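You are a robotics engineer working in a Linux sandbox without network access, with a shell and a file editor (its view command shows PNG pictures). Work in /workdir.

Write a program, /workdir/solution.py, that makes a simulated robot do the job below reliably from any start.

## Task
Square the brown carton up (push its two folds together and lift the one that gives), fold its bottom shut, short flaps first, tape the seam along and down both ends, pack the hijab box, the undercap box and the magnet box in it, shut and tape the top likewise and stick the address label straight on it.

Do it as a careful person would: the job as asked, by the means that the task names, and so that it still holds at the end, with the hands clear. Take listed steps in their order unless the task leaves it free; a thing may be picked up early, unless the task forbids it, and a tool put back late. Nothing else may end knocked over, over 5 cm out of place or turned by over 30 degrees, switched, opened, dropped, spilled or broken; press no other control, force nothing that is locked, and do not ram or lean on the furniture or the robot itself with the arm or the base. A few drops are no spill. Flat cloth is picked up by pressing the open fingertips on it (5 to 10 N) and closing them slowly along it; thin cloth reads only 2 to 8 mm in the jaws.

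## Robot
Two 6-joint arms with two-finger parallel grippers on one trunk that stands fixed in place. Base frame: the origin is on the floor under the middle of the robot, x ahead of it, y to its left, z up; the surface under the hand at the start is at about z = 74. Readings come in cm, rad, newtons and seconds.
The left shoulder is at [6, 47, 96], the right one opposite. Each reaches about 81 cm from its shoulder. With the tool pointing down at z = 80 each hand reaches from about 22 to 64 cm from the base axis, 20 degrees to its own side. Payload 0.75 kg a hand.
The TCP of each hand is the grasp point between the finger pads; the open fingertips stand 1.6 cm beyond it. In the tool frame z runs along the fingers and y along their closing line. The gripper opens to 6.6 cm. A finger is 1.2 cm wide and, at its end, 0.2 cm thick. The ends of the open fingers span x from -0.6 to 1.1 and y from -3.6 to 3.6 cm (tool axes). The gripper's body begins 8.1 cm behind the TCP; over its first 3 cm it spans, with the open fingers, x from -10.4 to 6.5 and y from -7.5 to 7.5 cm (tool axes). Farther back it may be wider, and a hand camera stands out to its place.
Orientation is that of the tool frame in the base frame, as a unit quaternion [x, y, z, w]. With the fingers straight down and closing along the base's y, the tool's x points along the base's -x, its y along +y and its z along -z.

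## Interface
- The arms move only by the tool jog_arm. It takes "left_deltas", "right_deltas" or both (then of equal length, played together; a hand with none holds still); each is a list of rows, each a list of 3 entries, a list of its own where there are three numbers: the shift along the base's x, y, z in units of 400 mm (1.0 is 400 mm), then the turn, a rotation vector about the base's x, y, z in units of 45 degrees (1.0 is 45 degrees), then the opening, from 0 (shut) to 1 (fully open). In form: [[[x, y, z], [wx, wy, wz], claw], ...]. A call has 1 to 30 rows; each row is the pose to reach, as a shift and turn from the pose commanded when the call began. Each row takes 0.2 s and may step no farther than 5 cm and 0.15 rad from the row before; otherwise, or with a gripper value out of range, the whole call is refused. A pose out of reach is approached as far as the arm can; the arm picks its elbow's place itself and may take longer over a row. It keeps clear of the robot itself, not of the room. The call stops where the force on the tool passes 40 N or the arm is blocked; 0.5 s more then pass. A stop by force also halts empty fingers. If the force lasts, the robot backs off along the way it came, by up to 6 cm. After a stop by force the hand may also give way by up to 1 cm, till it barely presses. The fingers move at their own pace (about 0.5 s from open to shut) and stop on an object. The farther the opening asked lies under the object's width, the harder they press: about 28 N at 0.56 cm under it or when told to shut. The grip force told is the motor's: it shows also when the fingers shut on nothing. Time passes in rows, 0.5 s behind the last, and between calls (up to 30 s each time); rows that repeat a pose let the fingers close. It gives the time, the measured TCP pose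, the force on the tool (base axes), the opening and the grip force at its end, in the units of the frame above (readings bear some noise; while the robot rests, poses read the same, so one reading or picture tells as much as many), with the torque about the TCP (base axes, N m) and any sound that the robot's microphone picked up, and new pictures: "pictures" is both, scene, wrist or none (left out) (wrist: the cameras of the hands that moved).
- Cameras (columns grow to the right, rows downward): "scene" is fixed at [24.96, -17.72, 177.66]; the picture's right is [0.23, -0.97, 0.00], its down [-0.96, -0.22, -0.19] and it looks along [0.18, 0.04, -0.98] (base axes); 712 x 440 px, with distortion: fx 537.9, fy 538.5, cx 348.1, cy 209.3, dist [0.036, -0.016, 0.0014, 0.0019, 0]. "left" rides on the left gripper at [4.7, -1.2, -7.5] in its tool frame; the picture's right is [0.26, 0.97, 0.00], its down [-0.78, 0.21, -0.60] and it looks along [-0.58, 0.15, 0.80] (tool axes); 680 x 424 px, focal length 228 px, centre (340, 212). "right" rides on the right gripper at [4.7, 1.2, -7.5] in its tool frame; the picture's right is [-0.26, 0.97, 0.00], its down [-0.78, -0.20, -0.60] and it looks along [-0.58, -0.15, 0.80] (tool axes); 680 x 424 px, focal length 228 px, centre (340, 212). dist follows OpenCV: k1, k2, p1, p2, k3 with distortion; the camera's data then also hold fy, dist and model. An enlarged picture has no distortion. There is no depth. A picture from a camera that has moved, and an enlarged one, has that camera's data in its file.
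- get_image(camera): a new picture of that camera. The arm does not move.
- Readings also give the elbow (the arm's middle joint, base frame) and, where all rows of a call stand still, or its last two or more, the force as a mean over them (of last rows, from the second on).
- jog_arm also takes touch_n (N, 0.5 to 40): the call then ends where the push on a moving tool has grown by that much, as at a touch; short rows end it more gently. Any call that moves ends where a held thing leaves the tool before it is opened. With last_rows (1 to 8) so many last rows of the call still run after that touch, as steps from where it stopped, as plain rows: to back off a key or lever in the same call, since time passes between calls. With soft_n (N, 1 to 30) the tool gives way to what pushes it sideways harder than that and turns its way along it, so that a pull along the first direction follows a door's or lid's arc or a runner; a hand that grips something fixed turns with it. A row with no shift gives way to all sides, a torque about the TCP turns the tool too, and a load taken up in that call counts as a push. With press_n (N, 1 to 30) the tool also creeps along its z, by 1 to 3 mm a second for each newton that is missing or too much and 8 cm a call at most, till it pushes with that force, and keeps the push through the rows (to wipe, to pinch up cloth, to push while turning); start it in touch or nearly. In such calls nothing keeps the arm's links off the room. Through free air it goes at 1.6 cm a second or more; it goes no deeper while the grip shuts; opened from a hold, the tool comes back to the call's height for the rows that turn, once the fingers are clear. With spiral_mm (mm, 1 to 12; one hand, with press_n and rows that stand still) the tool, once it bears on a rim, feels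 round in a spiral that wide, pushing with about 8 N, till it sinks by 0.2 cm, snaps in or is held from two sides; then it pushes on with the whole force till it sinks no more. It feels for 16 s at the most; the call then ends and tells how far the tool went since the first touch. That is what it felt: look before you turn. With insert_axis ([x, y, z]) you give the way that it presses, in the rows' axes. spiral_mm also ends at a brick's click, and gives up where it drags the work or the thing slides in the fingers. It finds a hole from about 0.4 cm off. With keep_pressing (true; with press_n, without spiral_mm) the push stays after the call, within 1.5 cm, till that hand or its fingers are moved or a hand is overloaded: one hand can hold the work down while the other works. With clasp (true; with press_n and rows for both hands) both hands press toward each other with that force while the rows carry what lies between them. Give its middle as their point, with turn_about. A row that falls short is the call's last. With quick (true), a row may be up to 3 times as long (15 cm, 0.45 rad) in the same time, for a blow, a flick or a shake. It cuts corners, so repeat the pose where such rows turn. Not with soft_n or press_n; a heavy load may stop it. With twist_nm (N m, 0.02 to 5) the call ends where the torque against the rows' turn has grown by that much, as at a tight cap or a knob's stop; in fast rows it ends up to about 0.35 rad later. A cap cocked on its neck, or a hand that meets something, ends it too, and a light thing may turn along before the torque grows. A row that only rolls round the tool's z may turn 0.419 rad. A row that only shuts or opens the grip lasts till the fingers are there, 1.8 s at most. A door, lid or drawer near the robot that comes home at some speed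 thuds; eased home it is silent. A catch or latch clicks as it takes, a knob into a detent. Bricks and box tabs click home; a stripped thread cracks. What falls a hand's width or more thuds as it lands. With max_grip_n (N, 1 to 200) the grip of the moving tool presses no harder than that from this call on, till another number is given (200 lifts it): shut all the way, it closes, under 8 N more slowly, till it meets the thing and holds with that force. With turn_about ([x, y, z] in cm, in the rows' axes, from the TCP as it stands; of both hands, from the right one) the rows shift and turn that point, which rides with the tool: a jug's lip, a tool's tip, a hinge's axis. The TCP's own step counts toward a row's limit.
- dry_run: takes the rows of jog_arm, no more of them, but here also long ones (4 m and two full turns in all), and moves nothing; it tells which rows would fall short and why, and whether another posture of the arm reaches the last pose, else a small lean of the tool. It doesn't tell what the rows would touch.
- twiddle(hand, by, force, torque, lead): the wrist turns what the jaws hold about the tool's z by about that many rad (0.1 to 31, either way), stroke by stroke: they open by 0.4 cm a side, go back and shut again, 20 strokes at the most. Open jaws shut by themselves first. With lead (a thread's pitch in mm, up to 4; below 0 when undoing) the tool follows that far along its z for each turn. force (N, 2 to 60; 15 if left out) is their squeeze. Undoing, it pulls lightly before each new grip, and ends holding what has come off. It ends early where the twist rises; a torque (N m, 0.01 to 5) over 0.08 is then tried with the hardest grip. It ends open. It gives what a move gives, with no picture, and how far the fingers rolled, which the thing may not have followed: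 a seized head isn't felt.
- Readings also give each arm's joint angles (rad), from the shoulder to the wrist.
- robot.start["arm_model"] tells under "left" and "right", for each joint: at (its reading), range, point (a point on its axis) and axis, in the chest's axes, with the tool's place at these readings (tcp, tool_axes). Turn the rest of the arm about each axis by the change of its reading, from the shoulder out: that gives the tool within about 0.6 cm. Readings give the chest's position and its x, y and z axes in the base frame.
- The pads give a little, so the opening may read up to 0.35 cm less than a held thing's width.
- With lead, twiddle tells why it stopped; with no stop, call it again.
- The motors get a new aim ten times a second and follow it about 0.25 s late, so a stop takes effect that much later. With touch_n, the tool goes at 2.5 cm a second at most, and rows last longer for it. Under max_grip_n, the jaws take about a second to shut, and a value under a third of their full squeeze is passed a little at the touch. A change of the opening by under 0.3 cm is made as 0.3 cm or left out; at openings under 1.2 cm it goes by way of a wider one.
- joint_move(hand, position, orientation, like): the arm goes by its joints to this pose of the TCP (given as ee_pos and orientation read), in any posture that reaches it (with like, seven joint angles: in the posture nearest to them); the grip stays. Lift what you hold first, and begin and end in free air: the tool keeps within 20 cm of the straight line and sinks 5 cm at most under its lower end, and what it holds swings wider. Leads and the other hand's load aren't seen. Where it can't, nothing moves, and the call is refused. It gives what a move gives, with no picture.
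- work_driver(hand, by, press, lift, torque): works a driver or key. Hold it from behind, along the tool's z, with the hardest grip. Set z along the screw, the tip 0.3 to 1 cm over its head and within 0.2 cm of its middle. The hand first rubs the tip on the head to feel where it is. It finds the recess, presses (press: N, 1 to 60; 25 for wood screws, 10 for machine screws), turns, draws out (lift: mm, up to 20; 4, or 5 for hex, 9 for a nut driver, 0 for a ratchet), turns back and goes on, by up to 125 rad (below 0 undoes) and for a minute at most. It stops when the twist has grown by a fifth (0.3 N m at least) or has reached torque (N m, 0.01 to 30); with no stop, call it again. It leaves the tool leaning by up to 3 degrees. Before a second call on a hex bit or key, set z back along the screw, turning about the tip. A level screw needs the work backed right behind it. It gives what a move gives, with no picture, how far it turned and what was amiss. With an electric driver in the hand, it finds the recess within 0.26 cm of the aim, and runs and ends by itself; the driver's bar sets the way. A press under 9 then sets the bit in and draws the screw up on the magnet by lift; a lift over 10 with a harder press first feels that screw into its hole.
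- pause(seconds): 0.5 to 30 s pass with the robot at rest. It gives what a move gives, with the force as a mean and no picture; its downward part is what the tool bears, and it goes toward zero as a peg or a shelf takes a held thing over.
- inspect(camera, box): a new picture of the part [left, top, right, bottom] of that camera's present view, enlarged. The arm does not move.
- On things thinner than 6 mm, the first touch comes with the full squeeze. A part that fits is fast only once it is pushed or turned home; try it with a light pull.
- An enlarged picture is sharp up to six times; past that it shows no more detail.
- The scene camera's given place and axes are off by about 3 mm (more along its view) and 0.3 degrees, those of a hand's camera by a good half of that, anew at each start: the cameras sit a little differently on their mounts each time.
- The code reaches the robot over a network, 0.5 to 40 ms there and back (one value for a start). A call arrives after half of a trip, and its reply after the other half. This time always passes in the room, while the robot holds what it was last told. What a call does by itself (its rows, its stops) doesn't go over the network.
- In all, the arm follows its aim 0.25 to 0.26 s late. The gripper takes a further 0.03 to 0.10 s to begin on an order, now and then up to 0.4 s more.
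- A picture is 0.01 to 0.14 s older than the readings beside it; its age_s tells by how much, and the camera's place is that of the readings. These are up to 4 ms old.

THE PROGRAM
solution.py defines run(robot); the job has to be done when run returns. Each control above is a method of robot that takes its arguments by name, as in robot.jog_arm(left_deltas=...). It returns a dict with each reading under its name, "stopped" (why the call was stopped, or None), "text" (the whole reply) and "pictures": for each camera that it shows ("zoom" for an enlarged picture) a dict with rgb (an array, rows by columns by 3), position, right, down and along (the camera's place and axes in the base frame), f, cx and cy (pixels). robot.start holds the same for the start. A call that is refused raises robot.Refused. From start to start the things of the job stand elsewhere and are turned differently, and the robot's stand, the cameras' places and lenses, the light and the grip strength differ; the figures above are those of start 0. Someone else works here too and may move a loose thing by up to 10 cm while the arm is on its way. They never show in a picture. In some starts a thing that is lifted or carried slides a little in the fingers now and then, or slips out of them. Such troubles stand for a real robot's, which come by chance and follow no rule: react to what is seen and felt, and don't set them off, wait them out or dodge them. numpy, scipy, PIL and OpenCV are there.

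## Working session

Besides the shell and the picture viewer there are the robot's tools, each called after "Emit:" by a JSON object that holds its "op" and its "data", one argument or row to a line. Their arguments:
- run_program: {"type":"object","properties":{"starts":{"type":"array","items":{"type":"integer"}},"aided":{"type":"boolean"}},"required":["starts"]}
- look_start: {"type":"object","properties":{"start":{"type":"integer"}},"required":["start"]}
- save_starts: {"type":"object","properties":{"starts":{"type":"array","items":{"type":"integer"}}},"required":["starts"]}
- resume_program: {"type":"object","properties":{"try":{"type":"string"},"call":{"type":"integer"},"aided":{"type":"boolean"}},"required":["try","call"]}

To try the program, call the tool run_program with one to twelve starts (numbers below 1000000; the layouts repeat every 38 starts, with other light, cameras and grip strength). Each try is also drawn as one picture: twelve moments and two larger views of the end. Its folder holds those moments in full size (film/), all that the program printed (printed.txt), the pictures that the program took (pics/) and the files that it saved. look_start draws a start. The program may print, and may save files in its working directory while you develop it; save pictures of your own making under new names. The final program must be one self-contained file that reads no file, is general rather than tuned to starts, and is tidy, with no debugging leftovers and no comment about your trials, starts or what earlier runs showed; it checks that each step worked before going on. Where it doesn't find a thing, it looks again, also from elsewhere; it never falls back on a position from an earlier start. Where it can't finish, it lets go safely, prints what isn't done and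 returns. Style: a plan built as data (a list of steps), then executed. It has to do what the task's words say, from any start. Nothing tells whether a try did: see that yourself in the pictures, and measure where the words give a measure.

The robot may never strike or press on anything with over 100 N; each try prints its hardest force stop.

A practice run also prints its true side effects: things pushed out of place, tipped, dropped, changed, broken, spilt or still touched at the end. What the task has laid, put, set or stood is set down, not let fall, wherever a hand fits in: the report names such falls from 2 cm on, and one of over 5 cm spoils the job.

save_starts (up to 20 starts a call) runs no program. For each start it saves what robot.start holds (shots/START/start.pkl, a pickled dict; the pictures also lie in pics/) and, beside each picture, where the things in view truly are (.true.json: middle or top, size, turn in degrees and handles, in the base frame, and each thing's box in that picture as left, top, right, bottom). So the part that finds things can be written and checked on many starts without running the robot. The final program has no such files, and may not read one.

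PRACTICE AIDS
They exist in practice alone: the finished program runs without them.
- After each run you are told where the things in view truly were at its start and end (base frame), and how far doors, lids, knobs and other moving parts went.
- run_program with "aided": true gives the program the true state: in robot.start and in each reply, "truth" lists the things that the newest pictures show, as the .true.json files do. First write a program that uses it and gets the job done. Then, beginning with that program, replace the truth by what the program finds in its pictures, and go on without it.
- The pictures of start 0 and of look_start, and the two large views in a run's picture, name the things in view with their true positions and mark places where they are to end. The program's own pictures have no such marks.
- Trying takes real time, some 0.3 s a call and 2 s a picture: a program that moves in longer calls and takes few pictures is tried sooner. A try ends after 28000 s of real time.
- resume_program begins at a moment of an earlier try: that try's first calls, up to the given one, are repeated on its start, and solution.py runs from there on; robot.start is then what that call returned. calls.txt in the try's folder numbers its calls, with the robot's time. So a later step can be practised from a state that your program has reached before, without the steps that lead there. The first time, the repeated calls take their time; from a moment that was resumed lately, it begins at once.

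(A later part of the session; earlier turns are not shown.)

```bash
cd /workdir; cat src/40_job.py
```

```text
# --------------------------------------------------------------------------------------------
# Looking around
# --------------------------------------------------------------------------------------------

WORK_AREA = grid((30, 62), (-58, 32), TABLE + 3, 4).reshape(-1, 3)


def shadow(hand, pose, eye, points):
    """The share of the points that an arm at this pose hides from the eye."""
    _, _, joints = chain(hand, postures(hand, pose)[0])
    parts = [(a + (b - a) * share, 5.5) for a, b in ((joints[1], joints[2]), (joints[2], joints[3]))
             for share in (0.25, 0.5, 0.75, 1)]
    parts += [(pose.p - back * pose.R[:, 2], radius) for back, radius in ((2, 5), (10, 10))]
    rays = (points - eye) / np.linalg.norm(points - eye, axis=1, keepdims=True)
    return np.any([np.linalg.norm(np.cross(rays, centre - eye), axis=1) < radius
                   for centre, radius in parts], axis=0).mean()


def rest_pose(hand, eye, points):
    """A high pose near the shoulder from which the arm hides the least of the points."""
    def pose(swing):
        way = heading(MIRROR[hand] * swing)
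        return tip_at(SHOULDER[hand] + 25 * way + 9 * Z, lean(way, 0))

    return pose(min((25, 10, -10, -35, -60, -85, 55, 85), key=lambda swing:
                    shadow(hand, pose(swing), eye, points) + abs(swing - 25) / 5000))


def camera_pose(hand, eye, target, top):
    """The pose that puts a hand's camera at eye, looking at target, its fingers toward top."""
    side = MIRROR[hand]
    right, along = unit((-0.26 * side, 0.97, 0)), unit((-0.58, -0.15 * side, 0.8))
    sight = unit(target - eye)
    across = unit(np.cross(top, sight))
    R = (np.column_stack([across, np.cross(sight, across), sight])
         @ np.array([right, np.cross(along, right), along]))
    R = matrix(rotvec(R))
    return Pose(eye - R @ (4.7, 1.2 * side, -7.5), R)


def fingertip_offset(view, pose):
    """How far the tip of the shut fingers is seen from where the readings put it, or None."""
    tip, (x, _, z) = pose.p + TIP * pose.R[:, 2], pose.R.T
    sight = unit(tip - view.eye)
    ahead = unit(z - (z @ sight) * sight)
    aside = np.cross(sight, ahead)
    patch = grid((-4.5, 3), (-3.5, 3.5), 0, 0.05)
    grey = np.maximum(view.robot(), view.likeness(GREY))
    grey = view.sample(grey, tip + patch[..., :1] * ahead + patch[..., 1:2] * aside) > 0.5
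    labels, _ = ndimage.label(ndimage.binary_opening(grey, np.ones((5, 5))))
    finger = patch[np.isin(labels, labels[0][labels[0] > 0])]
    if not len(finger) or finger[:, 0].max() > 2.5:
        return None
    end = finger[:, 0].max()
    last = finger[finger[:, 0] > end - 1.0]
    if np.ptp(last[:, 1]) > 2.6:
        return None
    return (end + 0.3 - 0.6 * abs(x @ ahead)) * ahead + last[:, 1].mean() * aside


class Job:
    """The robot, and what it knows about the things on the table."""

    def __init__(self, robot):
        self.robot, self.room = robot, Room()
        self.body = Body(robot, self.room)
        self.left, self.right = self.body.arms
        self.camera_error = (ZERO, ZERO)
        self.scene = View(robot.start['pictures']['scene'])
        self.carton = self.gun = self.label = self.rim = self.flaps = None
        self.squaring = self.standing = self.flipping = self.held = self.gun_hold = None
        self.boxes = {}

    def look(self):
        self.scene = View(self.robot.get_image(camera='scene')['pictures']['scene'], *self.camera_error)
        return self.scene

    def zoom(self, point, radius):
        """An enlarged scene picture round a point."""
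        size = self.scene.size
        half = np.minimum(radius * self.scene.scale(point) * size / size[1], size / 2)
        middle = np.clip(self.scene.project(point), half, size - half)
        box = np.r_[middle - half, middle + half].round().astype(int).tolist()
        picture = self.robot.inspect(camera='scene', box=box)['pictures']['zoom']
        return View(picture, *self.camera_error, self.scene.balance)

    def wrist_view(self, arm):
        picture = self.robot.get_image(camera=arm.hand)['pictures'][arm.hand]
        twist, eye = arm.pose.R @ arm.reported.R.T, vec(*picture['position'])
        return View(picture, arm.pose.p + twist @ (eye - arm.reported.p) - eye, rotvec(twist))

    def seen_hold(self, arm, hold, faces, colour, reach, swing):
        """The TCP's pose in the axes of a held thing that may have slid between the fingers, or None."""
        upended = turn(X, 90)
        view = self.wrist_view(arm).seen_from(arm.pose.p, arm.pose.R @ hold.R.T @ upended)
        slid, score = Edges(view, colour).fit([(face - hold.p) @ upended for face in faces],
                                              Place(0, 0, 0), reach, swing)
        back = upended @ slid.axes.T @ upended.T
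        return Pose(hold.p + upended @ slid.local(TABLE * Z), back @ hold.R) if score > 0.25 else None

    def stand_clear(self, points=WORK_AREA, arms=None):
        """Takes the arms out of the scene camera's sight of the points."""
        rests = {arm: rest_pose(arm.hand, self.scene.eye, points) for arm in arms or self.body.arms}
        rests = {arm: pose for arm, pose in rests.items() if norm(pose.p - arm.goal.p) > 0.5}
        if rests:
            self.body.travel([rests])

    def views(self, point, radius, wide=False):
        """Ever new views of a part of the table: from the scene camera, then from a hand."""
        self.stand_clear(point + grid((-radius, radius), (-radius, radius), 0, 3).reshape(-1, 3))
        if wide:
            yield self.look()
        else:
            yield self.zoom(point, 1.2 * radius)
        arm = self.left if point[1] > -3 else self.right
        for swing in (0, 50, -50):
            way = heading(bearing(point - SHOULDER[arm.hand]) + swing)
            poses = [camera_pose(arm.hand, point - back * way + 27 * Z, point + 6 * way, Z)
                     for back in (6, 12, 18, 24)]
            poses = [pose._replace(grip=1) for pose in poses
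                     if best_posture(arm.hand, [pose])[1] > 0
                     and self.room.clearance(outer_points(pose._replace(grip=1))) > 3]
            if poses and not len(arm.extent):
                self.body.reach(arm, poses[0])
                self.body.go(arm, Pose())
                yield self.wrist_view(arm)

    def find(self, name, finder, point, radius, wide=False):
        for view in self.views(point, radius, wide):
            found = finder(view)
            if found:
                return found
        raise Trouble(f'the {name} is not to be seen')


class Calibration:
    """A Kalman filter for the offsets of the arms' joints and the error of the scene camera."""

    JOINTS = {'left': slice(0, 6), 'right': slice(6, 12)}
    SHIFT, TWIST = slice(12, 15), slice(15, 18)

    def __init__(self):
        self.state = np.zeros(18)
        joints = np.radians([2, 1.5, 2, 4.5, 3, 2])
        self.spread = np.diag(np.r_[joints, joints, [0.35] * 3, [0.005] * 3] ** 2)
        # With the fingers straight down, the readings place the tool well.
        for hand, out in itertools.product(self.JOINTS, (25, 50)):
            q = postures(hand, Pose(SHOULDER[hand] + vec(out, 0, -18), lean(X, 0)))[0]
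            rows = np.zeros((3, 18))
            rows[:, self.JOINTS[hand]] = jacobian(hand, q)[:3]
            self.update(rows / 0.35, np.zeros(3))

    def rows(self, hand, q, eye):
        """How the fingertip's place in the picture depends on the state, in units of its noise."""
        pose = chain(hand, q)[0]
        sight = pose.p + TIP * pose.R[:, 2] - eye
        rows = np.zeros((3, 18))
        rows[:, self.JOINTS[hand]] = jacobian(hand, q, TIP * Z)[:3]
        rows[:, self.SHIFT], rows[:, self.TWIST] = -np.eye(3), np.cross(sight, np.eye(3)).T
        return (np.eye(3) - np.outer(unit(sight), unit(sight))) @ rows / 0.15

    def surprise(self, rows):
        return rows @ self.spread @ rows.T + np.eye(len(rows))

    def update(self, rows, error):
        """Takes in a measurement, unless it is too far from what was expected."""
        weight = np.linalg.inv(self.surprise(rows))
        if error @ weight @ error > 25:
            return False
        gain = self.spread @ rows.T @ weight
        self.state, self.spread = self.state + gain @ error, self.spread - gain @ rows @ self.spread
        return True


def showing_poses(job, arm):
    """Poses that show the shut fingers to the scene camera against plain wood."""
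    scene, wood, options = job.scene, job.scene.likeness(WOOD), []
    around = grid((-3, 3), (-3, 3), 0, 0.4).reshape(-1, 3)
    for x, y, up, swing, tilt in itertools.product((34, 41, 48), range(-35, 26, 6), (13, 24),
                                                   (-55, -25, 0, 25, 55), (45, 68)):
        tip = vec(x, y, TABLE + up)
        pose = tip_at(tip, lean(heading(bearing(tip - SHOULDER[arm.hand]) + swing), tilt), 0)
        q = postures(arm.hand, pose)[0]
        if (slack(arm.hand, pose) > 5 and abs(unit(tip - scene.eye) @ pose.R[:, 2]) < 0.5
                and q[WRIST_BEND] > 0.3 and best_posture(arm.hand, [pose])[1] > 0.1
                and outer_points(pose)[:, 0].max() < 56
                and scene.sample(wood, tip + around).min() > 0.5):
            options.append((pose, q))
    return options


def calibrate(job):
    """Shows the fingertips to the scene camera to learn how far the readings are off."""
    calibration = Calibration()
    for arm in job.body.arms:
        job.stand_clear()
        options, sightings = showing_poses(job, arm), 0
        for _ in range(min(9, len(options))):
            gains = [np.linalg.det(calibration.surprise(calibration.rows(arm.hand, q, job.scene.eye)))
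                     for _, q in options]
            pose, _ = options.pop(int(np.argmax(gains)))
            job.body.reach(arm, pose)
            job.body.go(arm, Pose())
            view = job.zoom(pose.p, 8)
            offset = fingertip_offset(view, arm.pose)
            if offset is not None:
                sightings += calibration.update(calibration.rows(arm.hand, arm.joints, view.eye),
                                                offset / 0.15)
            for each in job.body.arms:
                each.offsets = calibration.state[calibration.JOINTS[each.hand]]
            job.camera_error = calibration.state[calibration.SHIFT], calibration.state[calibration.TWIST]
            if sightings == 5:
                break
        if sightings < 2:
            raise Trouble(f'the scene camera does not show the {arm.hand} fingertips')


def find_flat_carton(job):
    job.carton = job.find('flat carton', lambda view: fit_flat_carton(view, Place(42, -14, -90), 16, 42),
                          vec(43, -20, TABLE), 22, wide=True)
    job.room.blocks['carton'] = Block(job.carton.shifted(WIDTH / 2), LENGTH + WIDTH, 2 * TUBE, 1.3)


def note_box(job, box, place):
    job.boxes[box] = place
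    job.room.blocks[box.name] = Block(place, *box.size)


def find_box(job, box):
    if box in job.boxes:
        point, radius = job.boxes[box].at(), 16
    else:
        point, radius = vec(45, 15, TABLE), 22
    note_box(job, box, job.find(box.name, lambda view: spot_box(view, box), point, radius, wide=True))


def find_boxes(job):
    for box in job.boxes:
        find_box(job, box)


def find_gun(job):
    guess = job.gun or Place(50, -50, 5)
    job.gun = job.find('tape gun', lambda view: fit_gun(view, guess, 16, 32), guess.at(), 18, wide=True)
    note_gun(job)


def note_gun(job):
    job.room.blocks['gun'] = Block(job.gun.shifted(6.5, -0.5), 19, 12.5, 5.8)
    job.room.blocks['gun handle'] = Block(job.gun.shifted(-8.8, -1.8), 13.5, 3.2, 4.2)


def find_label(job):
    point = job.label.at() if job.label else vec(60, 18, TABLE)
    job.label = job.find('address label', spot_label, point + FEEDER_HEIGHT * Z, 16, wide=True)
    job.room.blocks['feeder'] = Block(job.label.shifted(2.6), 12, 12, FEEDER_HEIGHT)
    job.room.blocks['label'] = Block(job.label, *LABEL_SIZE, FEEDER_HEIGHT)


def chart_table(job):
    """Finds the table's near edge, and what else stands on it."""
    job.stand_clear()
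    view, room = job.look(), job.room
    cells = room.cells()
    wood = view.sample(view.likeness(WOOD), cells) > 0.5
    lanes = wood[:, (cells[0, :, 1] > -50) & (cells[0, :, 1] < 25)]
    step = ndimage.correlate1d(lanes.mean(axis=1), [-1, -1, -1, 1, 1, 1])[:50]
    room.edge = float(cells[np.argmax(step), 0, 0])
    known = np.any([hidden(block.place.local(cells), block.place.local(view.eye),
                           cuboid((block.length + 2.5, block.width + 2.5, block.height + 0.5)))
                    for block in room.blocks.values()], axis=0)
    seen = (view.sample(view.robot(), cells, outside=1.0) < 0.3) & (cells[..., 0] > room.edge + 1)
    bare = view.sample(view.likeness(BARE_TABLE), cells) > 0.5
    clutter = ndimage.binary_closing(~bare, iterations=2) & seen & ~known
    clutter = ndimage.binary_opening(ndimage.binary_fill_holes(clutter), np.ones((3, 3)))
    clutter &= (cells[..., 1] > job.gun.y - 4) | (cells[..., 0] > job.gun.x + 20)
    free = ndimage.binary_closing(bare | known, iterations=1) & (cells[..., 0] > room.edge) & ~clutter
    sheets = ndimage.binary_closing(view.sample(view.likeness(WHITE), cells) > 0.5, iterations=3)
    room.chart(clutter, ndimage.binary_opening(sheets & clutter, iterations=6), free)


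def survey(job):
    job.stand_clear()
    job.look()
    calibrate(job)
    find_flat_carton(job)
    find_gun(job)
    find_label(job)
    for box in BOXES:
        find_box(job, box)
    chart_table(job)
    job.squaring = squaring_place(job)
```

```bash
cd /workdir; cat src/50_carton.py
```

```text
# --------------------------------------------------------------------------------------------
# Making up the carton
# --------------------------------------------------------------------------------------------

SQUARE_ANGLES = range(60, 121, 3)
MOVABLE = ['carton'] + [box.name for box in BOXES]
FOLD_GRIP = 0.6
OUTER_FINGER, INNER_FINGER = (vec(0, side * FOLD_GRIP * OPENING / 2, TIP) for side in (-1, 1))


def each_side(job, pose):
    """A waypoint for both hands: pose is given 1 for the left hand and -1 for the right."""
    return {job.left: pose(1), job.right: pose(-1)}


def lifted(waypoint, height):
    return {arm: moved(pose, height * Z) for arm, pose in waypoint.items()}


def note_carton(job, place, height):
    job.carton = place
    half = SIDE - FLAP * sin_cos(min(job.flaps.near, job.flaps.far, 0))[0] if job.rim else TUBE
    job.room.blocks['carton'] = Block(place, 2 * END, 2 * half, height)


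def find_lying_carton(job):
    place, angle = job.find('squared carton', lambda view: fit_lying_carton(
        view, job.carton, 8, SQUARE_ANGLES), job.carton.at(up=8), 19)
    note_carton(job, place.shifted(WIDTH / 2 * sin_cos(angle)[1]), WIDTH + 0.5)
    return angle


def find_carton(job, expected=None, reach=8):
    """Finds the standing carton and how its flaps stand."""
    flaps = expected or job.flaps
    place, job.flaps = job.find('carton', lambda view: fit_standing_carton(
        view, job.rim, job.carton, flaps, reach), job.carton.at(up=job.rim - 3), 18)
    note_carton(job, place, job.rim + FLAP * max(sin_cos(angle)[1] for angle in job.flaps[:4]))


def confirm_carton(job):
    """Makes sure that nobody has moved the squared carton while the hands were on their way."""
    faces = standing_carton(job.rim, job.flaps) if job.rim else lying_carton(90)
    edges = Edges(job.look())
    seen, score = edges.fit(faces, job.carton, 10, 20)
    here = edges.fit(faces, job.carton, 0.8, 2)[1]
    log('   confirm', rnd(job.carton.local(seen.at())), round(seen.yaw - job.carton.yaw), round(score, 2), round(here, 2))
    if not seen.near(job.carton, 1.5, 4) and score > 1.2 * here:
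        raise Trouble('the carton is no longer where it was')


def squaring_poses(job, place):
    """The left fingers as a stop at one fold, and the outer right finger behind the other."""
    lifter = lean(-place.u, 20, 90)
    behind = place.at(LENGTH / 2 + WIDTH + 1.2, -1)
    return {job.left: tip_at(place.at(-LENGTH / 2 - 1, -1), lean(place.u, 36, -90), 0),
            job.right: Pose(behind - lifter @ OUTER_FINGER, lifter, FOLD_GRIP)}


# Where both hands hold the carton's ends: how high and how far across, how far they are rolled
# about its length, and how far each is tilted about the line through its fingertips.
# The fingertips bear the carton's weight only at tilts up to about 15 degrees.
Hold = namedtuple('Hold', 'up across roll tilts')
LYING_HOLD, STOOD_UP_HOLD = Hold(10.2, -2, 0, (10, 10)), Hold(TUBE + 2, 2.5, 90, (8, -8))
FLIP_HOLD, FLIPPED_HOLD = Hold(11, 0, 188, (-11, -11)), Hold(6.85, 0, 8, (11, 11))
SHIFTING_HOLD = Hold(14.5, 0, 90, (10, -12))


def clasp(job, place, hold, gap=0.0, squeeze=0.0):
    """Both hands with their fingertips on the carton's ends."""
    def pose(side):
        way = side * place.u
        R = turn(-place.u, hold.roll) @ lean(way, 90 - hold.tilts[side < 0])
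        return tip_at(place.at(0, hold.across, hold.up) - (END + 0.05 + gap) * way, R, 0.6, squeeze * way)

    return each_side(job, pose)


def cradle(job, place, gap=0.0, squeeze=0.0):
    """Both hands with their open fingers astride two opposite corners of the upright carton."""
    def pose(side):
        way, corner = side * unit(place.u - place.n), place.at(-side * END, side * SIDE, 7)
        return tip_at(corner + (1.9 - gap) * way, lean(way, 50), 0.7, squeeze * way)

    return each_side(job, pose)


def flat_points(place):
    along = (-LENGTH / 2, LENGTH / 2 + WIDTH)
    return place.world(grid(along, (-TUBE, TUBE), 1, 1.5).reshape(-1, 3))


def hands_points(waypoints):
    return np.vstack([outer_points(pose) for waypoint in waypoints for pose in waypoint.values()])


def squaring_points(job, place):
    """The low points that the carton and the hands take up while it is squared and picked up."""
    hands = [squaring_poses(job, place)] + [clasp(job, place, LYING_HOLD, gap) for gap in (0, 2)]
    leaning = np.vstack([grid((-LENGTH / 2 - up,) * 2, (-TUBE, TUBE), up, 1.5)[0] for up in range(9)])
    return np.vstack([flat_points(place), hands_points(hands), place.world(leaning)])


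def squaring_place(job):
    places = [Place(max(40.0, job.room.edge + 9), y, -90) for y in range(-17, -5)]
    return max(places, key=lambda place: (
        min(2.0, job.room.clearance(squaring_points(job, place), MOVABLE)),
        -abs(place.y - min(job.carton.y, -13))))


def floor_points(place):
    return place.world(grid((-END - 1.5, END + 1.5), (-SIDE - 1.5, SIDE + 1.5), 1, 1.5).reshape(-1, 3))


def bottom_up_place(upright):
    """The place for work on the bottom that goes with a place for work on the upright carton."""
    return Place(upright.x, min(upright.y, -6), -52)


def working_place(job):
    return job.standing if job.rim == UPRIGHT else bottom_up_place(job.standing)


def standing_points(job, place):
    """The low points that the standing carton takes up, and the hands that shift it."""
    return np.vstack([floor_points(place), floor_points(bottom_up_place(place)),
                      hands_points([cradle(job, place, 2)])])


def flipping_points(job, place):
    """The low points that the carton and the hands take up while it is turned over."""
    hands = [clasp(job, place, hold, gap) for hold in (FLIP_HOLD, FLIPPED_HOLD) for gap in (0, 2)]
    return np.vstack([floor_points(place), hands_points(hands)])


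def roomiest(job, places, points, enough):
    """Those of the places whose points keep that clear of the fixed things, or come nearest to it."""
    room = [min(enough, job.room.clearance(points(job, place), MOVABLE)) for place in places]
    return [place for place, clearance in zip(places, room) if clearance > max(room) - 0.3]


def standing_places(job):
    """Places where both arms can work on the upright carton, the best first."""
    return roomiest(job, [Place(max(x, job.room.edge + 7), y, yaw)
                          for x, y, yaw in ((37, -4, -49), (37, -6, -50), (36, -8, -51))], standing_points, 0)


def flipping_places(job):
    """Places where both arms can turn the carton over and then shift it, the best first."""
    places = [Place(max(x, job.room.edge + 8), y, -73)
              for x, y in ((41, -10), (39, -13), (37, -16), (42, -7), (42, -4))]
    return roomiest(job, [place for place in places if slack('left', cradle(job, place)[job.left]) > 4],
                    flipping_points, 1.5)


def sliding_poses(job, place, up=1.1, push=0):
    """Both hands with their fingertips on the flat carton, near its two ends."""
    return {job.left: tip_at(place.at(-6, 0, up), lean(place.u, 36, -90), 0, -push * Z),
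            job.right: tip_at(place.at(17, 0, up), lean(-place.u, 15), 0, -push * Z)}


def next_slide(job, start, goal):
    """The hands' poses for a slide, and its end. The right hand alone brings it within reach."""
    def both_reach(place):
        pose = sliding_poses(job, place)[job.left]
        return slack('left', pose) > 6 and job.room.clearance(outer_points(pose), MOVABLE) > 1

    def right_only(place, up=1.1, push=0):
        return {job.right: sliding_poses(job, place.shifted(WIDTH / 2 - 17), up, push)[job.right]}

    if both_reach(start):
        return partial(sliding_poses, job), goal
    ways = [start.toward(goal, share)._replace(yaw=start.yaw) for share in np.linspace(0, 1, 9)]
    first = next((index for index, place in enumerate(ways) if both_reach(place)), 8)
    return right_only, ways[min(first + 1, 8)]


def slide_flat_carton(job):
    """Slides the flat carton under the fingertips to where both hands can work on it."""
    body, goal = job.body, job.squaring
    for _ in range(6):
        find_flat_carton(job)
        start = job.carton
        if start.near(goal, 1.5, 5):
            return
        hands, end = next_slide(job, start, goal)
        body.travel([hands(start, 5), hands(end)])
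        body.settle(*hands(start))
        seen = fit_flat_carton(job.look(), start, 2, 5)
        if seen and seen.near(start, 1, 3):
            body.move([hands(start), hands(start, push=6)], speed=1)
            body.move([hands(start.toward(end, share), push=6) for share in np.linspace(0.2, 1, 5)],
                      speed=1, spin=0.05)
            body.move([hands(end), hands(end, 8)], speed=2)
    raise Trouble('the flat carton does not slide into place')


def on_arc(hinge, u, angle, radius=WIDTH):
    sin, cos = sin_cos(angle)
    return hinge + radius * (cos * u + sin * Z)


def raise_fold(job, finger_height):
    """Pushes the two folds together and lifts the right one until the carton is square.

    Gives the hinge that the fold turns about, or None if the carton stayed flat.
    """
    body, left, right, u = job.body, job.left, job.right, job.carton.u
    down = squaring_poses(job, job.carton)
    body.travel([lifted(down, 7), down])
    body.move([lifted(down, 1.5)])
    body.settle(left, right)
    seen = fit_flat_carton(job.look(), job.carton, 2, 5)
    if not seen or not seen.near(job.carton, 0.7, 2.5):
        body.move([lifted(down, 8)])
        return None
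    right.point = OUTER_FINGER
    body.move([lifted(down, 0.9)], speed=0.6)
    body.touch_down(body.arms, 1.75, 0.25)
    body.move([{left: Pose(left.pose.p - 0.3 * Z), right: Pose(right.pose.p + finger_height * Z)}],
              speed=0.7)
    for _ in range(3):
        body.shift(right, -0.65 * u)
        body.level(right)
    body.shift(right, -1.8 * u, speed=0.7)
    hinge = right.place() - WIDTH * u - 0.52 * Z

    def arc(angle, inward, ahead=0.5):
        return right.at(on_arc(hinge, u, angle, WIDTH - inward) - ahead * u, down[right].R)

    body.go(right, arc(14, 1.8, 0), arc(14, 0, 4), speed=0.6)
    body.go(right, arc(25, 2.8), arc(40, 2.2), arc(55, 1.6), speed=1.2)
    seen = fit_lying_carton(job.zoom(job.carton.at(4, 0, 6), 22), job.carton, 2, range(2, 80, 4))
    if seen and seen[1] > 30:
        body.go(right, arc(65, 1.4), arc(75, 1.3), arc(86, 1.3), speed=1.2)
        return hinge
    body.go(right, arc(40, 1), arc(20, 0), arc(10, -1), arc(10, -3), speed=1.2)
    body.move([lifted(down, 8)], speed=2)
    right.empty()
    return None


def bend_past_square(job, hinge):
    """Rolls the right hand out of the fold onto the top wall, and leans the carton over with it."""
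    body, left, right, place = job.body, job.left, job.right, job.carton
    fold, stop, u = right.place(), left.goal.p, place.u
    angle = math.degrees(math.acos((fold - hinge) @ u / WIDTH))
    body.go(right, right.at(fold, turn(place.n, 6) @ lean(place.n, 0), push=-4 * u - 6 * Z), spin=0.06)
    right.point = INNER_FINGER
    hinge = fold - FOLD_GRIP * OPENING * u + 0.3 * Z - on_arc(ZERO, u, angle)

    def on_top(angle, down, ahead=0.0):
        return right.at(on_arc(hinge, u, angle), turn(place.n, -10) @ lean(place.n, 18),
                        push=-ahead * u - down * Z)

    body.go(right, on_top(angle, 12, 4), spin=0.06)
    body.go(left, Pose(stop - 2 * u + Z), Pose(stop - 14 * u + 14 * Z))
    body.go(right, on_top(92, 12, 4), on_top(102, 11, 2.5), on_top(112, 9.5, 1), on_top(123, 8),
            on_top(135, 7), speed=1.2)
    body.wait(30)
    body.go(right, on_top(122, 5), on_top(110, 3), on_top(98, 2), on_top(92, 0), speed=1.2)
    body.shift(right, 6 * Z, speed=2)
    right.empty()


def square_up(job):
    for finger_height in (0.88, 0.8, 0.96, 0.88, 0.72, 1.04):
        slide_flat_carton(job)
        hinge = raise_fold(job, finger_height)
        if hinge is not None:
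            break
    else:
        raise Trouble('the flat carton does not open')
    bend_past_square(job, hinge)
    note_carton(job, job.carton, WIDTH + 0.5)
    if abs(find_lying_carton(job) - 90) > 13:
        raise Trouble('the carton does not stay square')


def move_carton(job, stages, force):
    """Squeezes the carton between both hands and takes it through the stages.

    Each stage gives the hands' poses for a gap to the carton or a squeeze on it.
    """
    body, first, last = job.body, stages[0], stages[-1]
    approach, way = [lifted(first(4), 16), first(2)], first(0, 1)[job.left].push
    body.travel(approach + [stage() for stage in stages])
    confirm_carton(job)
    body.move(approach[1:])
    body.settle(job.left, job.right)
    body.move([first()], speed=1)
    squeeze = force
    for _ in range(4):
        body.move([first(0, squeeze)], speed=1)
        missing = force - (job.right.force() - job.left.force()) @ way / 2
        squeeze = float(np.clip(squeeze + 1.1 * missing, 0, force + 6))
        if abs(missing) < 1:
            break
    else:
        body.move(approach[::-1], speed=2)
        raise Trouble('the hands do not get hold of the carton')
    body.move([stage(0, squeeze) for stage in stages[:-1]], speed=2)
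    body.move([last(0, squeeze), last(), last(2)], speed=1)
    body.move([last(4), lifted(last(6), 16)], speed=3)


def carry_carton(job, stages, force):
    """Carries the carton by its ends through places, each with its hold."""
    move_carton(job, [partial(clasp, job, *stage) for stage in stages], force)


def raised(hold, height):
    return hold._replace(up=hold.up + height)


def stand_bottom_up(job):
    """Lifts the squared carton by its ends and stands it on its open top flaps."""
    job.rim = None
    find_lying_carton(job)
    start, goal = job.carton, working_place(job)
    over, high = goal._replace(yaw=start.yaw), raised(STOOD_UP_HOLD, 5.5)
    stages = [(start, LYING_HOLD), (start, LYING_HOLD._replace(up=high.up))]
    stages += [(over, Hold(high.up, 2.5 * roll / 45 - 2.5, roll, (10 - roll / 9,) * 2))
               for roll in range(0, 91, 10)]
    stages += [(over.toward(goal, share), high._replace(tilts=(8 * share, -8 * share)))
               for share in np.linspace(0.1, 1, 10)]
    carry_carton(job, stages + [(goal, raised(STOOD_UP_HOLD, up)) for up in (2, -0.2)], 5)
    job.rim, job.flaps = BOTTOM_UP, OPEN
    note_carton(job, goal, 2 * TUBE)
    find_carton(job)


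def shift_carton(job, goal, distance=2.0, angle=3.5):
    """Brings the standing carton to a place, unless it is near enough.

    Each further try aims off by what the last one missed by.
    """
    aim = goal
    find_carton(job)
    for _ in range(3):
        if job.carton.near(goal, distance, angle):
            return
        way = [job.carton.toward(aim, share) for share in np.linspace(0, 1, 7)]
        if job.rim == UPRIGHT:
            move_carton(job, [partial(cradle, job, place) for place in way], 4)
        else:
            stages = [(place, raised(SHIFTING_HOLD, 1.5)) for place in way]
            carry_carton(job, [(way[0], SHIFTING_HOLD), *stages, (aim, SHIFTING_HOLD)], 5)
        note_carton(job, aim, job.room.blocks['carton'].height)
        find_carton(job)
        aim = Place(*(aim + np.clip(np.subtract(goal, job.carton), (-1, -1, -4), (1, 1, 4))))
    if not job.carton.near(goal, distance + 1, angle + 3):
        raise Trouble('the carton does not come to its place')


def turn_over(job):
    """Lifts the carton by its ends and turns it from its top flaps onto its taped bottom."""
    job.rim, job.flaps, goal = BOTTOM_UP, SHUT, job.flipping
    shift_carton(job, goal)
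    start = job.carton
    stages = [(start.toward(goal, share), Hold(18.5, 0, 188 - 180 * share, (-11 * sin_cos(180 * share)[1],) * 2))
              for share in np.linspace(0, 1, 19)]
    carry_carton(job, [(start, FLIP_HOLD)] + stages + [(goal, raised(FLIPPED_HOLD, up)) for up in (2, -0.4)], 7)
    job.rim, job.flaps = UPRIGHT, OPEN
    note_carton(job, goal, UPRIGHT + FLAP)
    find_carton(job)


def fold_short_flaps(job, angle=152):
    """Folds both short flaps in and pinches each against its wall, so that they stay down."""
    shift_carton(job, working_place(job), 3, 6)
    body, place, hinge = job.body, job.carton, job.rim - 0.35

    def at(inward, up, push_in=0, push_down=0, grip=1.0):
        def pose(side):
            way = side * place.u
            return tip_at(place.at(0, 3, hinge + up) + (inward - END + 0.2) * way, lean(place.n, 20),
                          grip, push_in * way - push_down * Z)
        return each_side(job, pose)

    body.travel([at(-7, 10), at(1.4, -2.8)])
    confirm_carton(job)
    body.move([at(-7, 6)])
    body.settle(job.left, job.right)
    body.move([at(-4.5, 5.7), at(-3.4, 5.5, 2), at(-1, 4.5, 2, 2), at(1, 2.7, 1, 3),
               at(1.6, 0.5, 0, 3), at(1.4, -2.8, 0, 3)], speed=1.5)
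    spans = {arm: min(OPENING, 0.55 + (TABLE + hinge + 0.4 - arm.place()[2])
                      * math.tan(math.radians(180 - angle))) for arm in body.arms}
    body.move([{arm: at(span / 2 - 0.2, -2.8, 0, 2, 1 + (span / OPENING - 1) * share)[arm]
                for arm, span in spans.items()} for share in (0.3, 0.6, 1)], hold=4, may_stop=True)
    body.wait(10)
    body.move([at(1.2, -2.8)], hold=2, may_stop=True)
    body.move([at(1.2, 2), at(-5, 11)], speed=2)
    find_carton(job, SHORT_FOLDED)
    if min(job.flaps.left, job.flaps.right) < 60:
        raise Trouble('the short flaps do not stay down')


def on_long_flaps(job, angle, sense, gap=0.0):
    """The shut fingers of both hands at the long flaps, and the ways in which they push.

    sense is 1 to fold the flaps in and -1 to spread them.
    """
    place, (sin, cos) = job.carton, sin_cos(angle)

    def pose(side):
        inward = -side * place.n
        along, way = sin * inward + cos * Z, sense * (cos * inward - sin * Z)
        swing, tilt, offset = (-30, 55 - 9 * max(sin, 0), 1.5) if side > 0 else (115, 35, 0)
        tip = place.at(offset, 0, job.rim) - SIDE * inward + 5.6 * along - (gap + 0.15 + 0.45 * cos) * way
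        return tip_at(tip, lean(heading(place.yaw + swing), tilt, -90 * side), 0, way)

    return each_side(job, pose)


def pushing(waypoint, forces):
    return {arm: pose._replace(push=forces.get(arm, 0) * pose.push) for arm, pose in waypoint.items()}


def bend_long_flaps(job, first, last, rest):
    """Turns both long flaps at once, pushing as hard as it takes to keep up with them.

    The hands leave them at the angle rest. Tells whether the flaps gave way.
    """
    body, sense = job.body, np.sign(last - first)

    def beside(angle, gap=0.0):
        return pushing(on_long_flaps(job, angle, sense, gap), {})

    body.travel([lifted(beside(first, 3.5), 6), beside(first, 3.5), beside(first), beside(last)])
    confirm_carton(job)
    body.move([beside(first, 3.5)])
    body.settle(job.left, job.right)
    body.move([beside(first, 0.3)], speed=1.5)
    forces = dict.fromkeys(body.arms, 4.5)
    for angle in np.linspace(first + 12 * sense, last, math.ceil(abs(last - first) / 14)):
        waypoint = on_long_flaps(job, angle, sense)
        for _ in range(3):
            free = body.move([pushing(waypoint, forces)], speed=1.5, may_stop=True)
            lags = {arm: (pose.p - arm.pose.p) @ pose.push for arm, pose in waypoint.items()}
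            for arm, pose in waypoint.items():
                more = np.clip(0.7 * lags[arm] / arm.give(pose.push), -2.5, 2.5)
                forces[arm] = float(np.clip(forces[arm] + more, 0, 10))
            if max(lags.values()) < 0.7 or not free:
                break
        if sum(lags.values()) > 3 or not free:
            body.move([beside(first, 3.5), lifted(beside(first, 3.5), 6)], speed=1.5)
            return False
    body.wait(10)
    leaving = [beside(angle) for angle in np.linspace(last, rest, 7)] + [lifted(beside(rest, 1), 6)]
    for arms in ([job.left], [job.right]) if sense > 0 else [body.arms]:
        body.move([{arm: waypoint[arm] for arm in arms} for waypoint in leaving], speed=1.5)
    return True


def fold_long_flaps(job):
    shift_carton(job, working_place(job), 3, 5)
    folded = bend_long_flaps(job, min(job.flaps.near, job.flaps.far, 0), 90, 20)
    find_carton(job, AJAR if folded else None)
    if not folded or min(job.flaps.near, job.flaps.far) < 30:
        raise Trouble('the long flaps do not fold down')


def spread_long_flaps(job):
    """Bends the long flaps outward, so that the hand that packs fits between them."""
    shift_carton(job, job.standing)
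    bend_long_flaps(job, 0, -76, -10)
    find_carton(job, Flaps(-SPREAD, 0, -SPREAD, 0))
    if max(job.flaps.near, job.flaps.far) > -20:
        raise Trouble('the long flaps do not stay spread')
```

```bash
cd /workdir; cat src/60_tape.py src/90_plan.py
```

```text
# --------------------------------------------------------------------------------------------
# Taping
# --------------------------------------------------------------------------------------------

GUN_HOLD = Pose(vec(-3.4, -1.8, GUN_MIDDLE - 0.3), lean(X, 7, 180))
GUN_WEIGHT = 4.5
GUN_EXTENT = np.array([(along, across, up) for up in (0, 2 * GUN_MIDDLE) for along, across in
                       ((-15.5, -1.8), (-9, -1.8), (0, 5), (8, 5.5), (16, 0), (16, -6.5), (8, -6.5))])
ROLLER_RADIUS = 1.2
TAPE_WIDTH, TAIL = 4.8, 5.0

# The degrees by which the handle has twisted for each cm that it has forced the fingers apart.
PRYING = 50


def gun_grasp(place, hold=GUN_HOLD):
    """The right hand on the lying gun's handle, turned a little if its wrist needs that."""
    def pose(twist):
        return Pose(place.world(hold.p), turn(Z, twist) @ place.axes @ hold.R)

    return max(map(pose, (0, 3.5, -3.5, 7, -7)),
               key=lambda pose: min(0.0, best_posture('right', [moved(pose, 8 * Z), pose])[1]))


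def holds_gun(job):
    return 1.5 < job.right.opening < 4.0


def note_gun_hold(job, hold):
    job.gun_hold = hold
    roller, centre, extent = ((points - hold.p) @ hold.R for points in
                              (GUN_ROLLER, vec(2, 0, GUN_MIDDLE), GUN_EXTENT))
    job.right.carry(roller, GUN_WEIGHT, centre, extent)


def gun_sits_well(job, slide=1.3, droop=10):
    """Looks how the gun sits between the fingers. Tells whether it can be worked with like that."""
    hold = job.seen_hold(job.right, GUN_HOLD, lying_gun(), DEEP_RED, 4.5, 45)
    hold = moved(hold, 0.5 * Z) if hold else job.gun_hold
    along, _, out = hold.p - GUN_HOLD.p
    log('   gun hold', hold is not job.gun_hold, rnd(hold.p - GUN_HOLD.p), rnd(np.degrees(rotvec(hold.R @ GUN_HOLD.R.T))[1]), job.right.opening)
    well = abs(along) < 2 and out < slide and norm(rotvec(hold.R @ GUN_HOLD.R.T)) < math.radians(droop)
    if not well or job.right.pose.R[2, 2] < -0.7:
        note_gun_hold(job, hold)
    return well and holds_gun(job)


def take_gun(job):
    body, arm = job.body, job.right
    for _ in range(5):
        find_gun(job)
        grasp = gun_grasp(job.gun)
        body.reach(arm, moved(grasp, 14 * Z)._replace(grip=0.9), grasp)
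        body.shift(arm, -7 * Z)
        body.settle(arm)
        seen = fit_gun(job.wrist_view(arm), job.gun, 2, 6)
        if seen and seen.near(job.gun, 1.5, 5, 360):
            body.go(arm, grasp, speed=1.5)
            body.settle(arm)
            body.go(arm, Pose(grip=0), hold=7, max_grip_n=200)
            note_gun_hold(job, GUN_HOLD)
            body.shift(arm, 4 * Z, speed=1, hold=3, may_stop=True)
            if gun_sits_well(job):
                body.shift(arm, 18 * Z - 6 * X, speed=2)
                return
            lower_gun(job, grasp)
        else:
            body.shift(arm, 10 * Z)
    raise Trouble('the tape gun does not come up')


def lower_gun(job, grasp):
    """Lowers the gun until the table bears it, lets go and takes the hand away."""
    body, arm = job.body, job.right
    arm.point = arm.centre
    for height in np.arange(3, -2, -0.6):
        body.go(arm, moved(grasp, height * Z), speed=0.7, may_stop=True)
        if arm.lag()[2] < -0.5:
            break
    arm.empty()
    job.gun_hold = None
    body.go(arm, arm.pose, Pose(grip=0.9), hold=2)
    body.go(arm, moved(arm.goal, -8 * arm.goal.R[:, 2]), moved(arm.goal, 20 * Z))


def put_gun_back(job):
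    body, arm, grasp = job.body, job.right, gun_grasp(job.gun)
    body.reach(arm, moved(grasp, 20 * Z - 6 * X), grasp)
    gun_sits_well(job)
    grasp = gun_grasp(job.gun, job.gun_hold)
    body.go(arm, moved(grasp, 14 * Z), moved(grasp, 4.5 * Z), speed=2)
    body.settle(arm)
    lower_gun(job, grasp)


class Roller:
    """The gun's roller, feeling its way over the carton.

    Points are in the carton's axes, from the middle of its top.
    """

    def __init__(self, job):
        self.job, self.arm, self.place, self.top = job, job.right, job.carton, job.rim + 0.2
        self.handle, self.lead = self.arm.opening, ZERO
        self.cuts = 0
        self.take_face(X, 4.5)

    def take_face(self, normal, force):
        """Sets the face to roll on next, and the force to do that with."""
        self.normal, self.wanted, self.push = normal, force, force - 1

    def pose(self, tilt, point, push=ZERO):
        """The pose that puts the roller at a point, with the gun upright and its top tilted ahead."""
        place = self.place
        axes = turn(place.n, -tilt) @ np.column_stack([-Z, place.u, -place.n])
        return self.arm.at(place.world(point + self.top * Z), axes @ self.job.gun_hold.R, 0,
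                           place.axes @ push)

    def force(self):
        return self.arm.force(free=self.place.n) @ self.place.axes

    def pried(self):
        """By what angle the load has twisted the handle between the fingers."""
        return PRYING * max(0.0, self.arm.opening - self.handle)

    def at(self):
        pose = self.arm.pose
        swing = np.cross(pose.R[:, 2], pose.R @ self.arm.point) @ self.place.axes
        swing *= math.copysign(math.radians(self.pried()), swing @ self.normal)
        return self.place.local(self.arm.place()) - self.top * Z + swing

    def learn(self, error):
        """Notes that the roller is farther than it was taken to be by that much."""
        self.arm.point = self.arm.point + self.place.axes @ error @ self.arm.pose.R

    def go(self, tilt, point, push=ZERO):
        self.job.body.go(self.arm, self.pose(tilt, point + self.lead, push), speed=1.2, spin=0.06)
        self.cuts += self.job.body.heard.count('snap')
        if not holds_gun(self.job):
            raise Trouble('the tape gun has slipped out of the fingers')
        return point - self.at()

    def hover(self, tilt, point):
        """Comes to a point in the air, against the pull of the tape."""
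        for _ in range(4):
            off = self.go(tilt, point)
            self.lead = np.clip(self.lead + 0.8 * off, -2.5, 2.5)
            if norm(off) < 0.5:
                return

    def sight(self):
        """Learns where the roller is from the tape that runs to it, as the scene camera shows it."""
        along, across, up = self.at()
        guess = self.place.shifted(along, across)
        band = slab((-ROLLER_RADIUS, 4.1), (-TAPE_WIDTH / 2, TAPE_WIDTH / 2), self.top + up + 0.8)
        seen, score = Edges(self.job.zoom(guess.at(2, 0, self.top), 9)).fit([band], guess, 2.5, 6)
        log('   sight score', round(score, 2), rnd(guess.local(seen.at())), round(seen.yaw - guess.yaw, 1))
        if score > 0.4:
            self.learn(guess.local(seen.at()))

    def press(self, tilt, point):
        """Rolls to a point on the face, and presses on it as hard as the fingers allow."""
        normal, cuts = self.normal, self.cuts
        self.lead = self.lead - (self.lead @ normal) * normal
        for _ in range(5):
            off, force = self.go(tilt, point, -self.push * normal), self.force() @ normal
            deep, give = off @ normal, self.arm.give(self.place.axes @ normal)
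            self.lead = np.clip(self.lead + 0.6 * (off - deep * normal), -2.5, 2.5)
            bears = force > 2 or self.pried() > 1
            if self.cuts > cuts:
                return
            if not bears:
                self.learn(0.6 * normal)
                continue
            missing = min(self.wanted - force, (8 - self.pried()) / 2.5)
            self.learn(np.clip(deep, -0.6, 0.6) * normal)
            self.push = float(np.clip(self.push + missing - np.clip(deep, -0.6, 0.6) / give,
                                      0.7 * self.wanted, 1.5 * self.wanted))
            if missing < 0.25 * self.wanted and norm(off) < 1.2:
                return
        if not bears:
            raise Trouble('the tape gun does not bear on the carton')


def easiest(hand, options):
    """The first of these paths that an arm follows easily, or else the easiest."""
    return max(options, key=lambda path: min(0.05, best_posture(hand, path)[1]))


def holding_paths(place, top):
    """The left hand's ways onto both long flaps near their end, and from there onto the far one."""
    def path(first, second):
        both, far = place.at(-6.5, 0, top), place.at(-3, 5.9, top)
        ahead, aside = lean(place.u, first), lean(heading(place.yaw - 55), second)
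        return [tip_at(both + 12 * Z - 3 * place.u, ahead, 1), tip_at(both, ahead, 1),
                tip_at(both + 5 * Z - 3 * place.u, ahead, 0),
                tip_at(far + 5 * Z - 6 * place.u + 2 * place.n, aside, 0), tip_at(far, aside, 0)]

    return easiest('left', [path(*tilts) for tilts in ((45, 50), (30, 35), (30, 25), (20, 20))])


def press_down(job, arm, pose, force):
    job.body.go(arm, moved(pose, 1.5 * Z)._replace(push=-4 * Z), speed=1.5)
    job.body.go(arm, pose._replace(push=-force * Z), speed=1)


def run_tape(job):
    """Holds the long flaps shut and draws one strip up one end, along the seam and down the other."""
    body, left, right, roller = job.body, job.left, job.right, Roller(job)
    holding, out = holding_paths(job.carton, roller.top), END + ROLLER_RADIUS
    body.reach(left, *holding)
    confirm_carton(job)
    body.go(left, moved(holding[1], 7.5 * Z))
    body.settle(left)
    press_down(job, left, holding[1], 10)
    body.reach(right, *(roller.pose(tilt, vec(along, 0, up)) for tilt, along, up in (
        (-32, out + 4, 8), (-32, out, -TAIL), (10, 3, 1.2), (56, -out, 1.2), (32, -out, -TAIL))))
    if not gun_sits_well(job, 2.2, 14):
        raise Trouble('the tape gun has slid in the fingers')
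    roller.hover(-32, vec(out + 3, 0, 1))
    roller.sight()
    roller.hover(-32, vec(out + 1, 0, -TAIL))
    for up in (-TAIL, -3.2, -1.7):
        roller.press(-32, vec(out, 0, up))
    roller.go(-25, vec(out + 0.3, 0, 2.4))
    roller.hover(5, vec(END - 1.5, 0, 2.4))
    roller.take_face(Z, 6.5)
    for along in (END - 1.5, 6.5, 3):
        roller.press(8, vec(along, 0, ROLLER_RADIUS))
    body.go(left, moved(holding[1], Z)._replace(push=ZERO), *holding[2:4], moved(holding[4], 3 * Z))
    body.settle(left)
    press_down(job, left, holding[4], 10)
    for along, tilt in ((0.5, 19), (-1.8, 30), (-4, 40), (-6.2, 48), (-8.3, 52), (1.3 - END, 52)):
        roller.press(tilt, vec(along, 0, ROLLER_RADIUS))
    roller.go(52, vec(-out - 0.8, 0, 1.6))
    roller.hover(56, vec(-out - 0.6, 0, -2))
    roller.take_face(-X, 3.5)
    torn = roller.cuts
    for tilt, up in ((56, -2), (54, -3.3), (46, -4.2), (39, -4.8), (33, -5.4), (28, -6)):
        roller.press(tilt, vec(-out, 0, up))
        if roller.cuts > torn:
            break
    whole = not torn and roller.cuts and up < -4
    roller.go(tilt, vec(-out - 2.5, 0, up))
    body.shift(right, 14 * Z, speed=2)
    body.go(left, moved(holding[4], Z)._replace(push=ZERO), moved(holding[3], 4 * Z))
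    job.stand_clear(arms=[left])
    if not whole:
        raise Trouble('the tape did not run in one piece from end to end')


def tape_on_seam(view, place, top):
    """Whether the top differs in colour from the bare card on both sides of the seam, all along it."""
    def colours(across):
        points = place.world(grid((1 - END, END - 1), (across - 0.2, across + 0.2), top, 1))
        return np.stack([view.sample(view.log[..., channel], points).mean(axis=1) for channel in range(3)], 1)

    log('   seam', [rnd(100 * np.linalg.norm(colours(0.8 * side) - colours(5.5 * side), axis=1)[::2]) for side in (1, -1)])
    return all((np.linalg.norm(colours(0.8 * side) - colours(5.5 * side), axis=1) > 0.08).mean() > 0.85
               for side in (1, -1))


def tape_seam(job):
    shift_carton(job, working_place(job), 2, 3)
    take_gun(job)
    run_tape(job)
    put_gun_back(job)
    find_carton(job, SHUT)
    job.find('tape along the seam', lambda view: tape_on_seam(view, job.carton, job.rim + 0.2),
             job.carton.at(up=job.rim), 13)
# --------------------------------------------------------------------------------------------
# The plan
# --------------------------------------------------------------------------------------------

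Step = namedtuple('Step', 'what action tries', defaults=(4,))

PLAN = [
    Step('find the things', survey, 2),
    Step('move the boxes out of the way', make_room, 6),
    Step('square the carton up', square_up),
    Step('stand the carton bottom up', stand_bottom_up),
    Step('fold the short bottom flaps', fold_short_flaps),
    Step('fold the long bottom flaps', fold_long_flaps),
    Step('tape the bottom', tape_seam),
    Step('see that the boxes are out of the way', keep_room),
    Step('turn the carton over', turn_over),
    Step('spread the long top flaps', spread_long_flaps),
    *(Step(f'pack the {box.name}', partial(pack, box=box)) for box in BOXES),
    Step('fold the short top flaps', fold_short_flaps),
    Step('fold the long top flaps', fold_long_flaps),
    Step('tape the top', tape_seam),
    Step('stick the label on', label_carton),
    Step('see that the label is straight', check_label, 2),
]


def back_off(job):
    """Takes the low hands off whatever they touch: back along the fingers, and then up."""
    low = {arm: arm.pose._replace(push=ZERO) for arm in job.body.arms if arm.place()[2] < TABLE + 27}
    if low:
        for up, speed in ((1.5, 1.5), (13.5, 2.5)):
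            job.body.move([{arm: within_reach(arm.hand, moved(pose, up * Z - 3 * pose.R[:, 2]), 6)
                            for arm, pose in low.items()}], speed=speed, may_stop=True)


def put_things_down(job):
    """Puts the tape gun or a box that a hand still holds back where it was taken from."""
    if job.gun_hold and holds_gun(job):
        put_gun_back(job)
    job.right.empty()
    job.gun_hold = None
    if job.held not in (None, 'label'):
        if holds_box(job, job.held[0]):
            set_box_down(job, *job.held)
        else:
            let_go(job)
    if job.held is None:
        job.left.empty()


def attempt(job, action):
    """Runs an action. Gives what went wrong, or None."""
    try:
        action(job)
    except (Trouble, job.robot.Refused) as trouble:
        return str(trouble)
    return None


def carry_out(job, step):
    for _ in range(step.tries):
        trouble = attempt(job, step.action)
        if trouble is None:
            return True
        print(f'Trying to {step.what}: {trouble}.')
        for remedy in (back_off, put_things_down):
            attempt(job, remedy)
    return False


def run(robot):
    job, undone = Job(robot), list(PLAN)
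    while undone and carry_out(job, undone[0]):
        undone.pop(0)
    attempt(job, Job.stand_clear)
    print('Not done: ' + '; '.join(step.what for step in undone) + '.' if undone else 'All done.')
```

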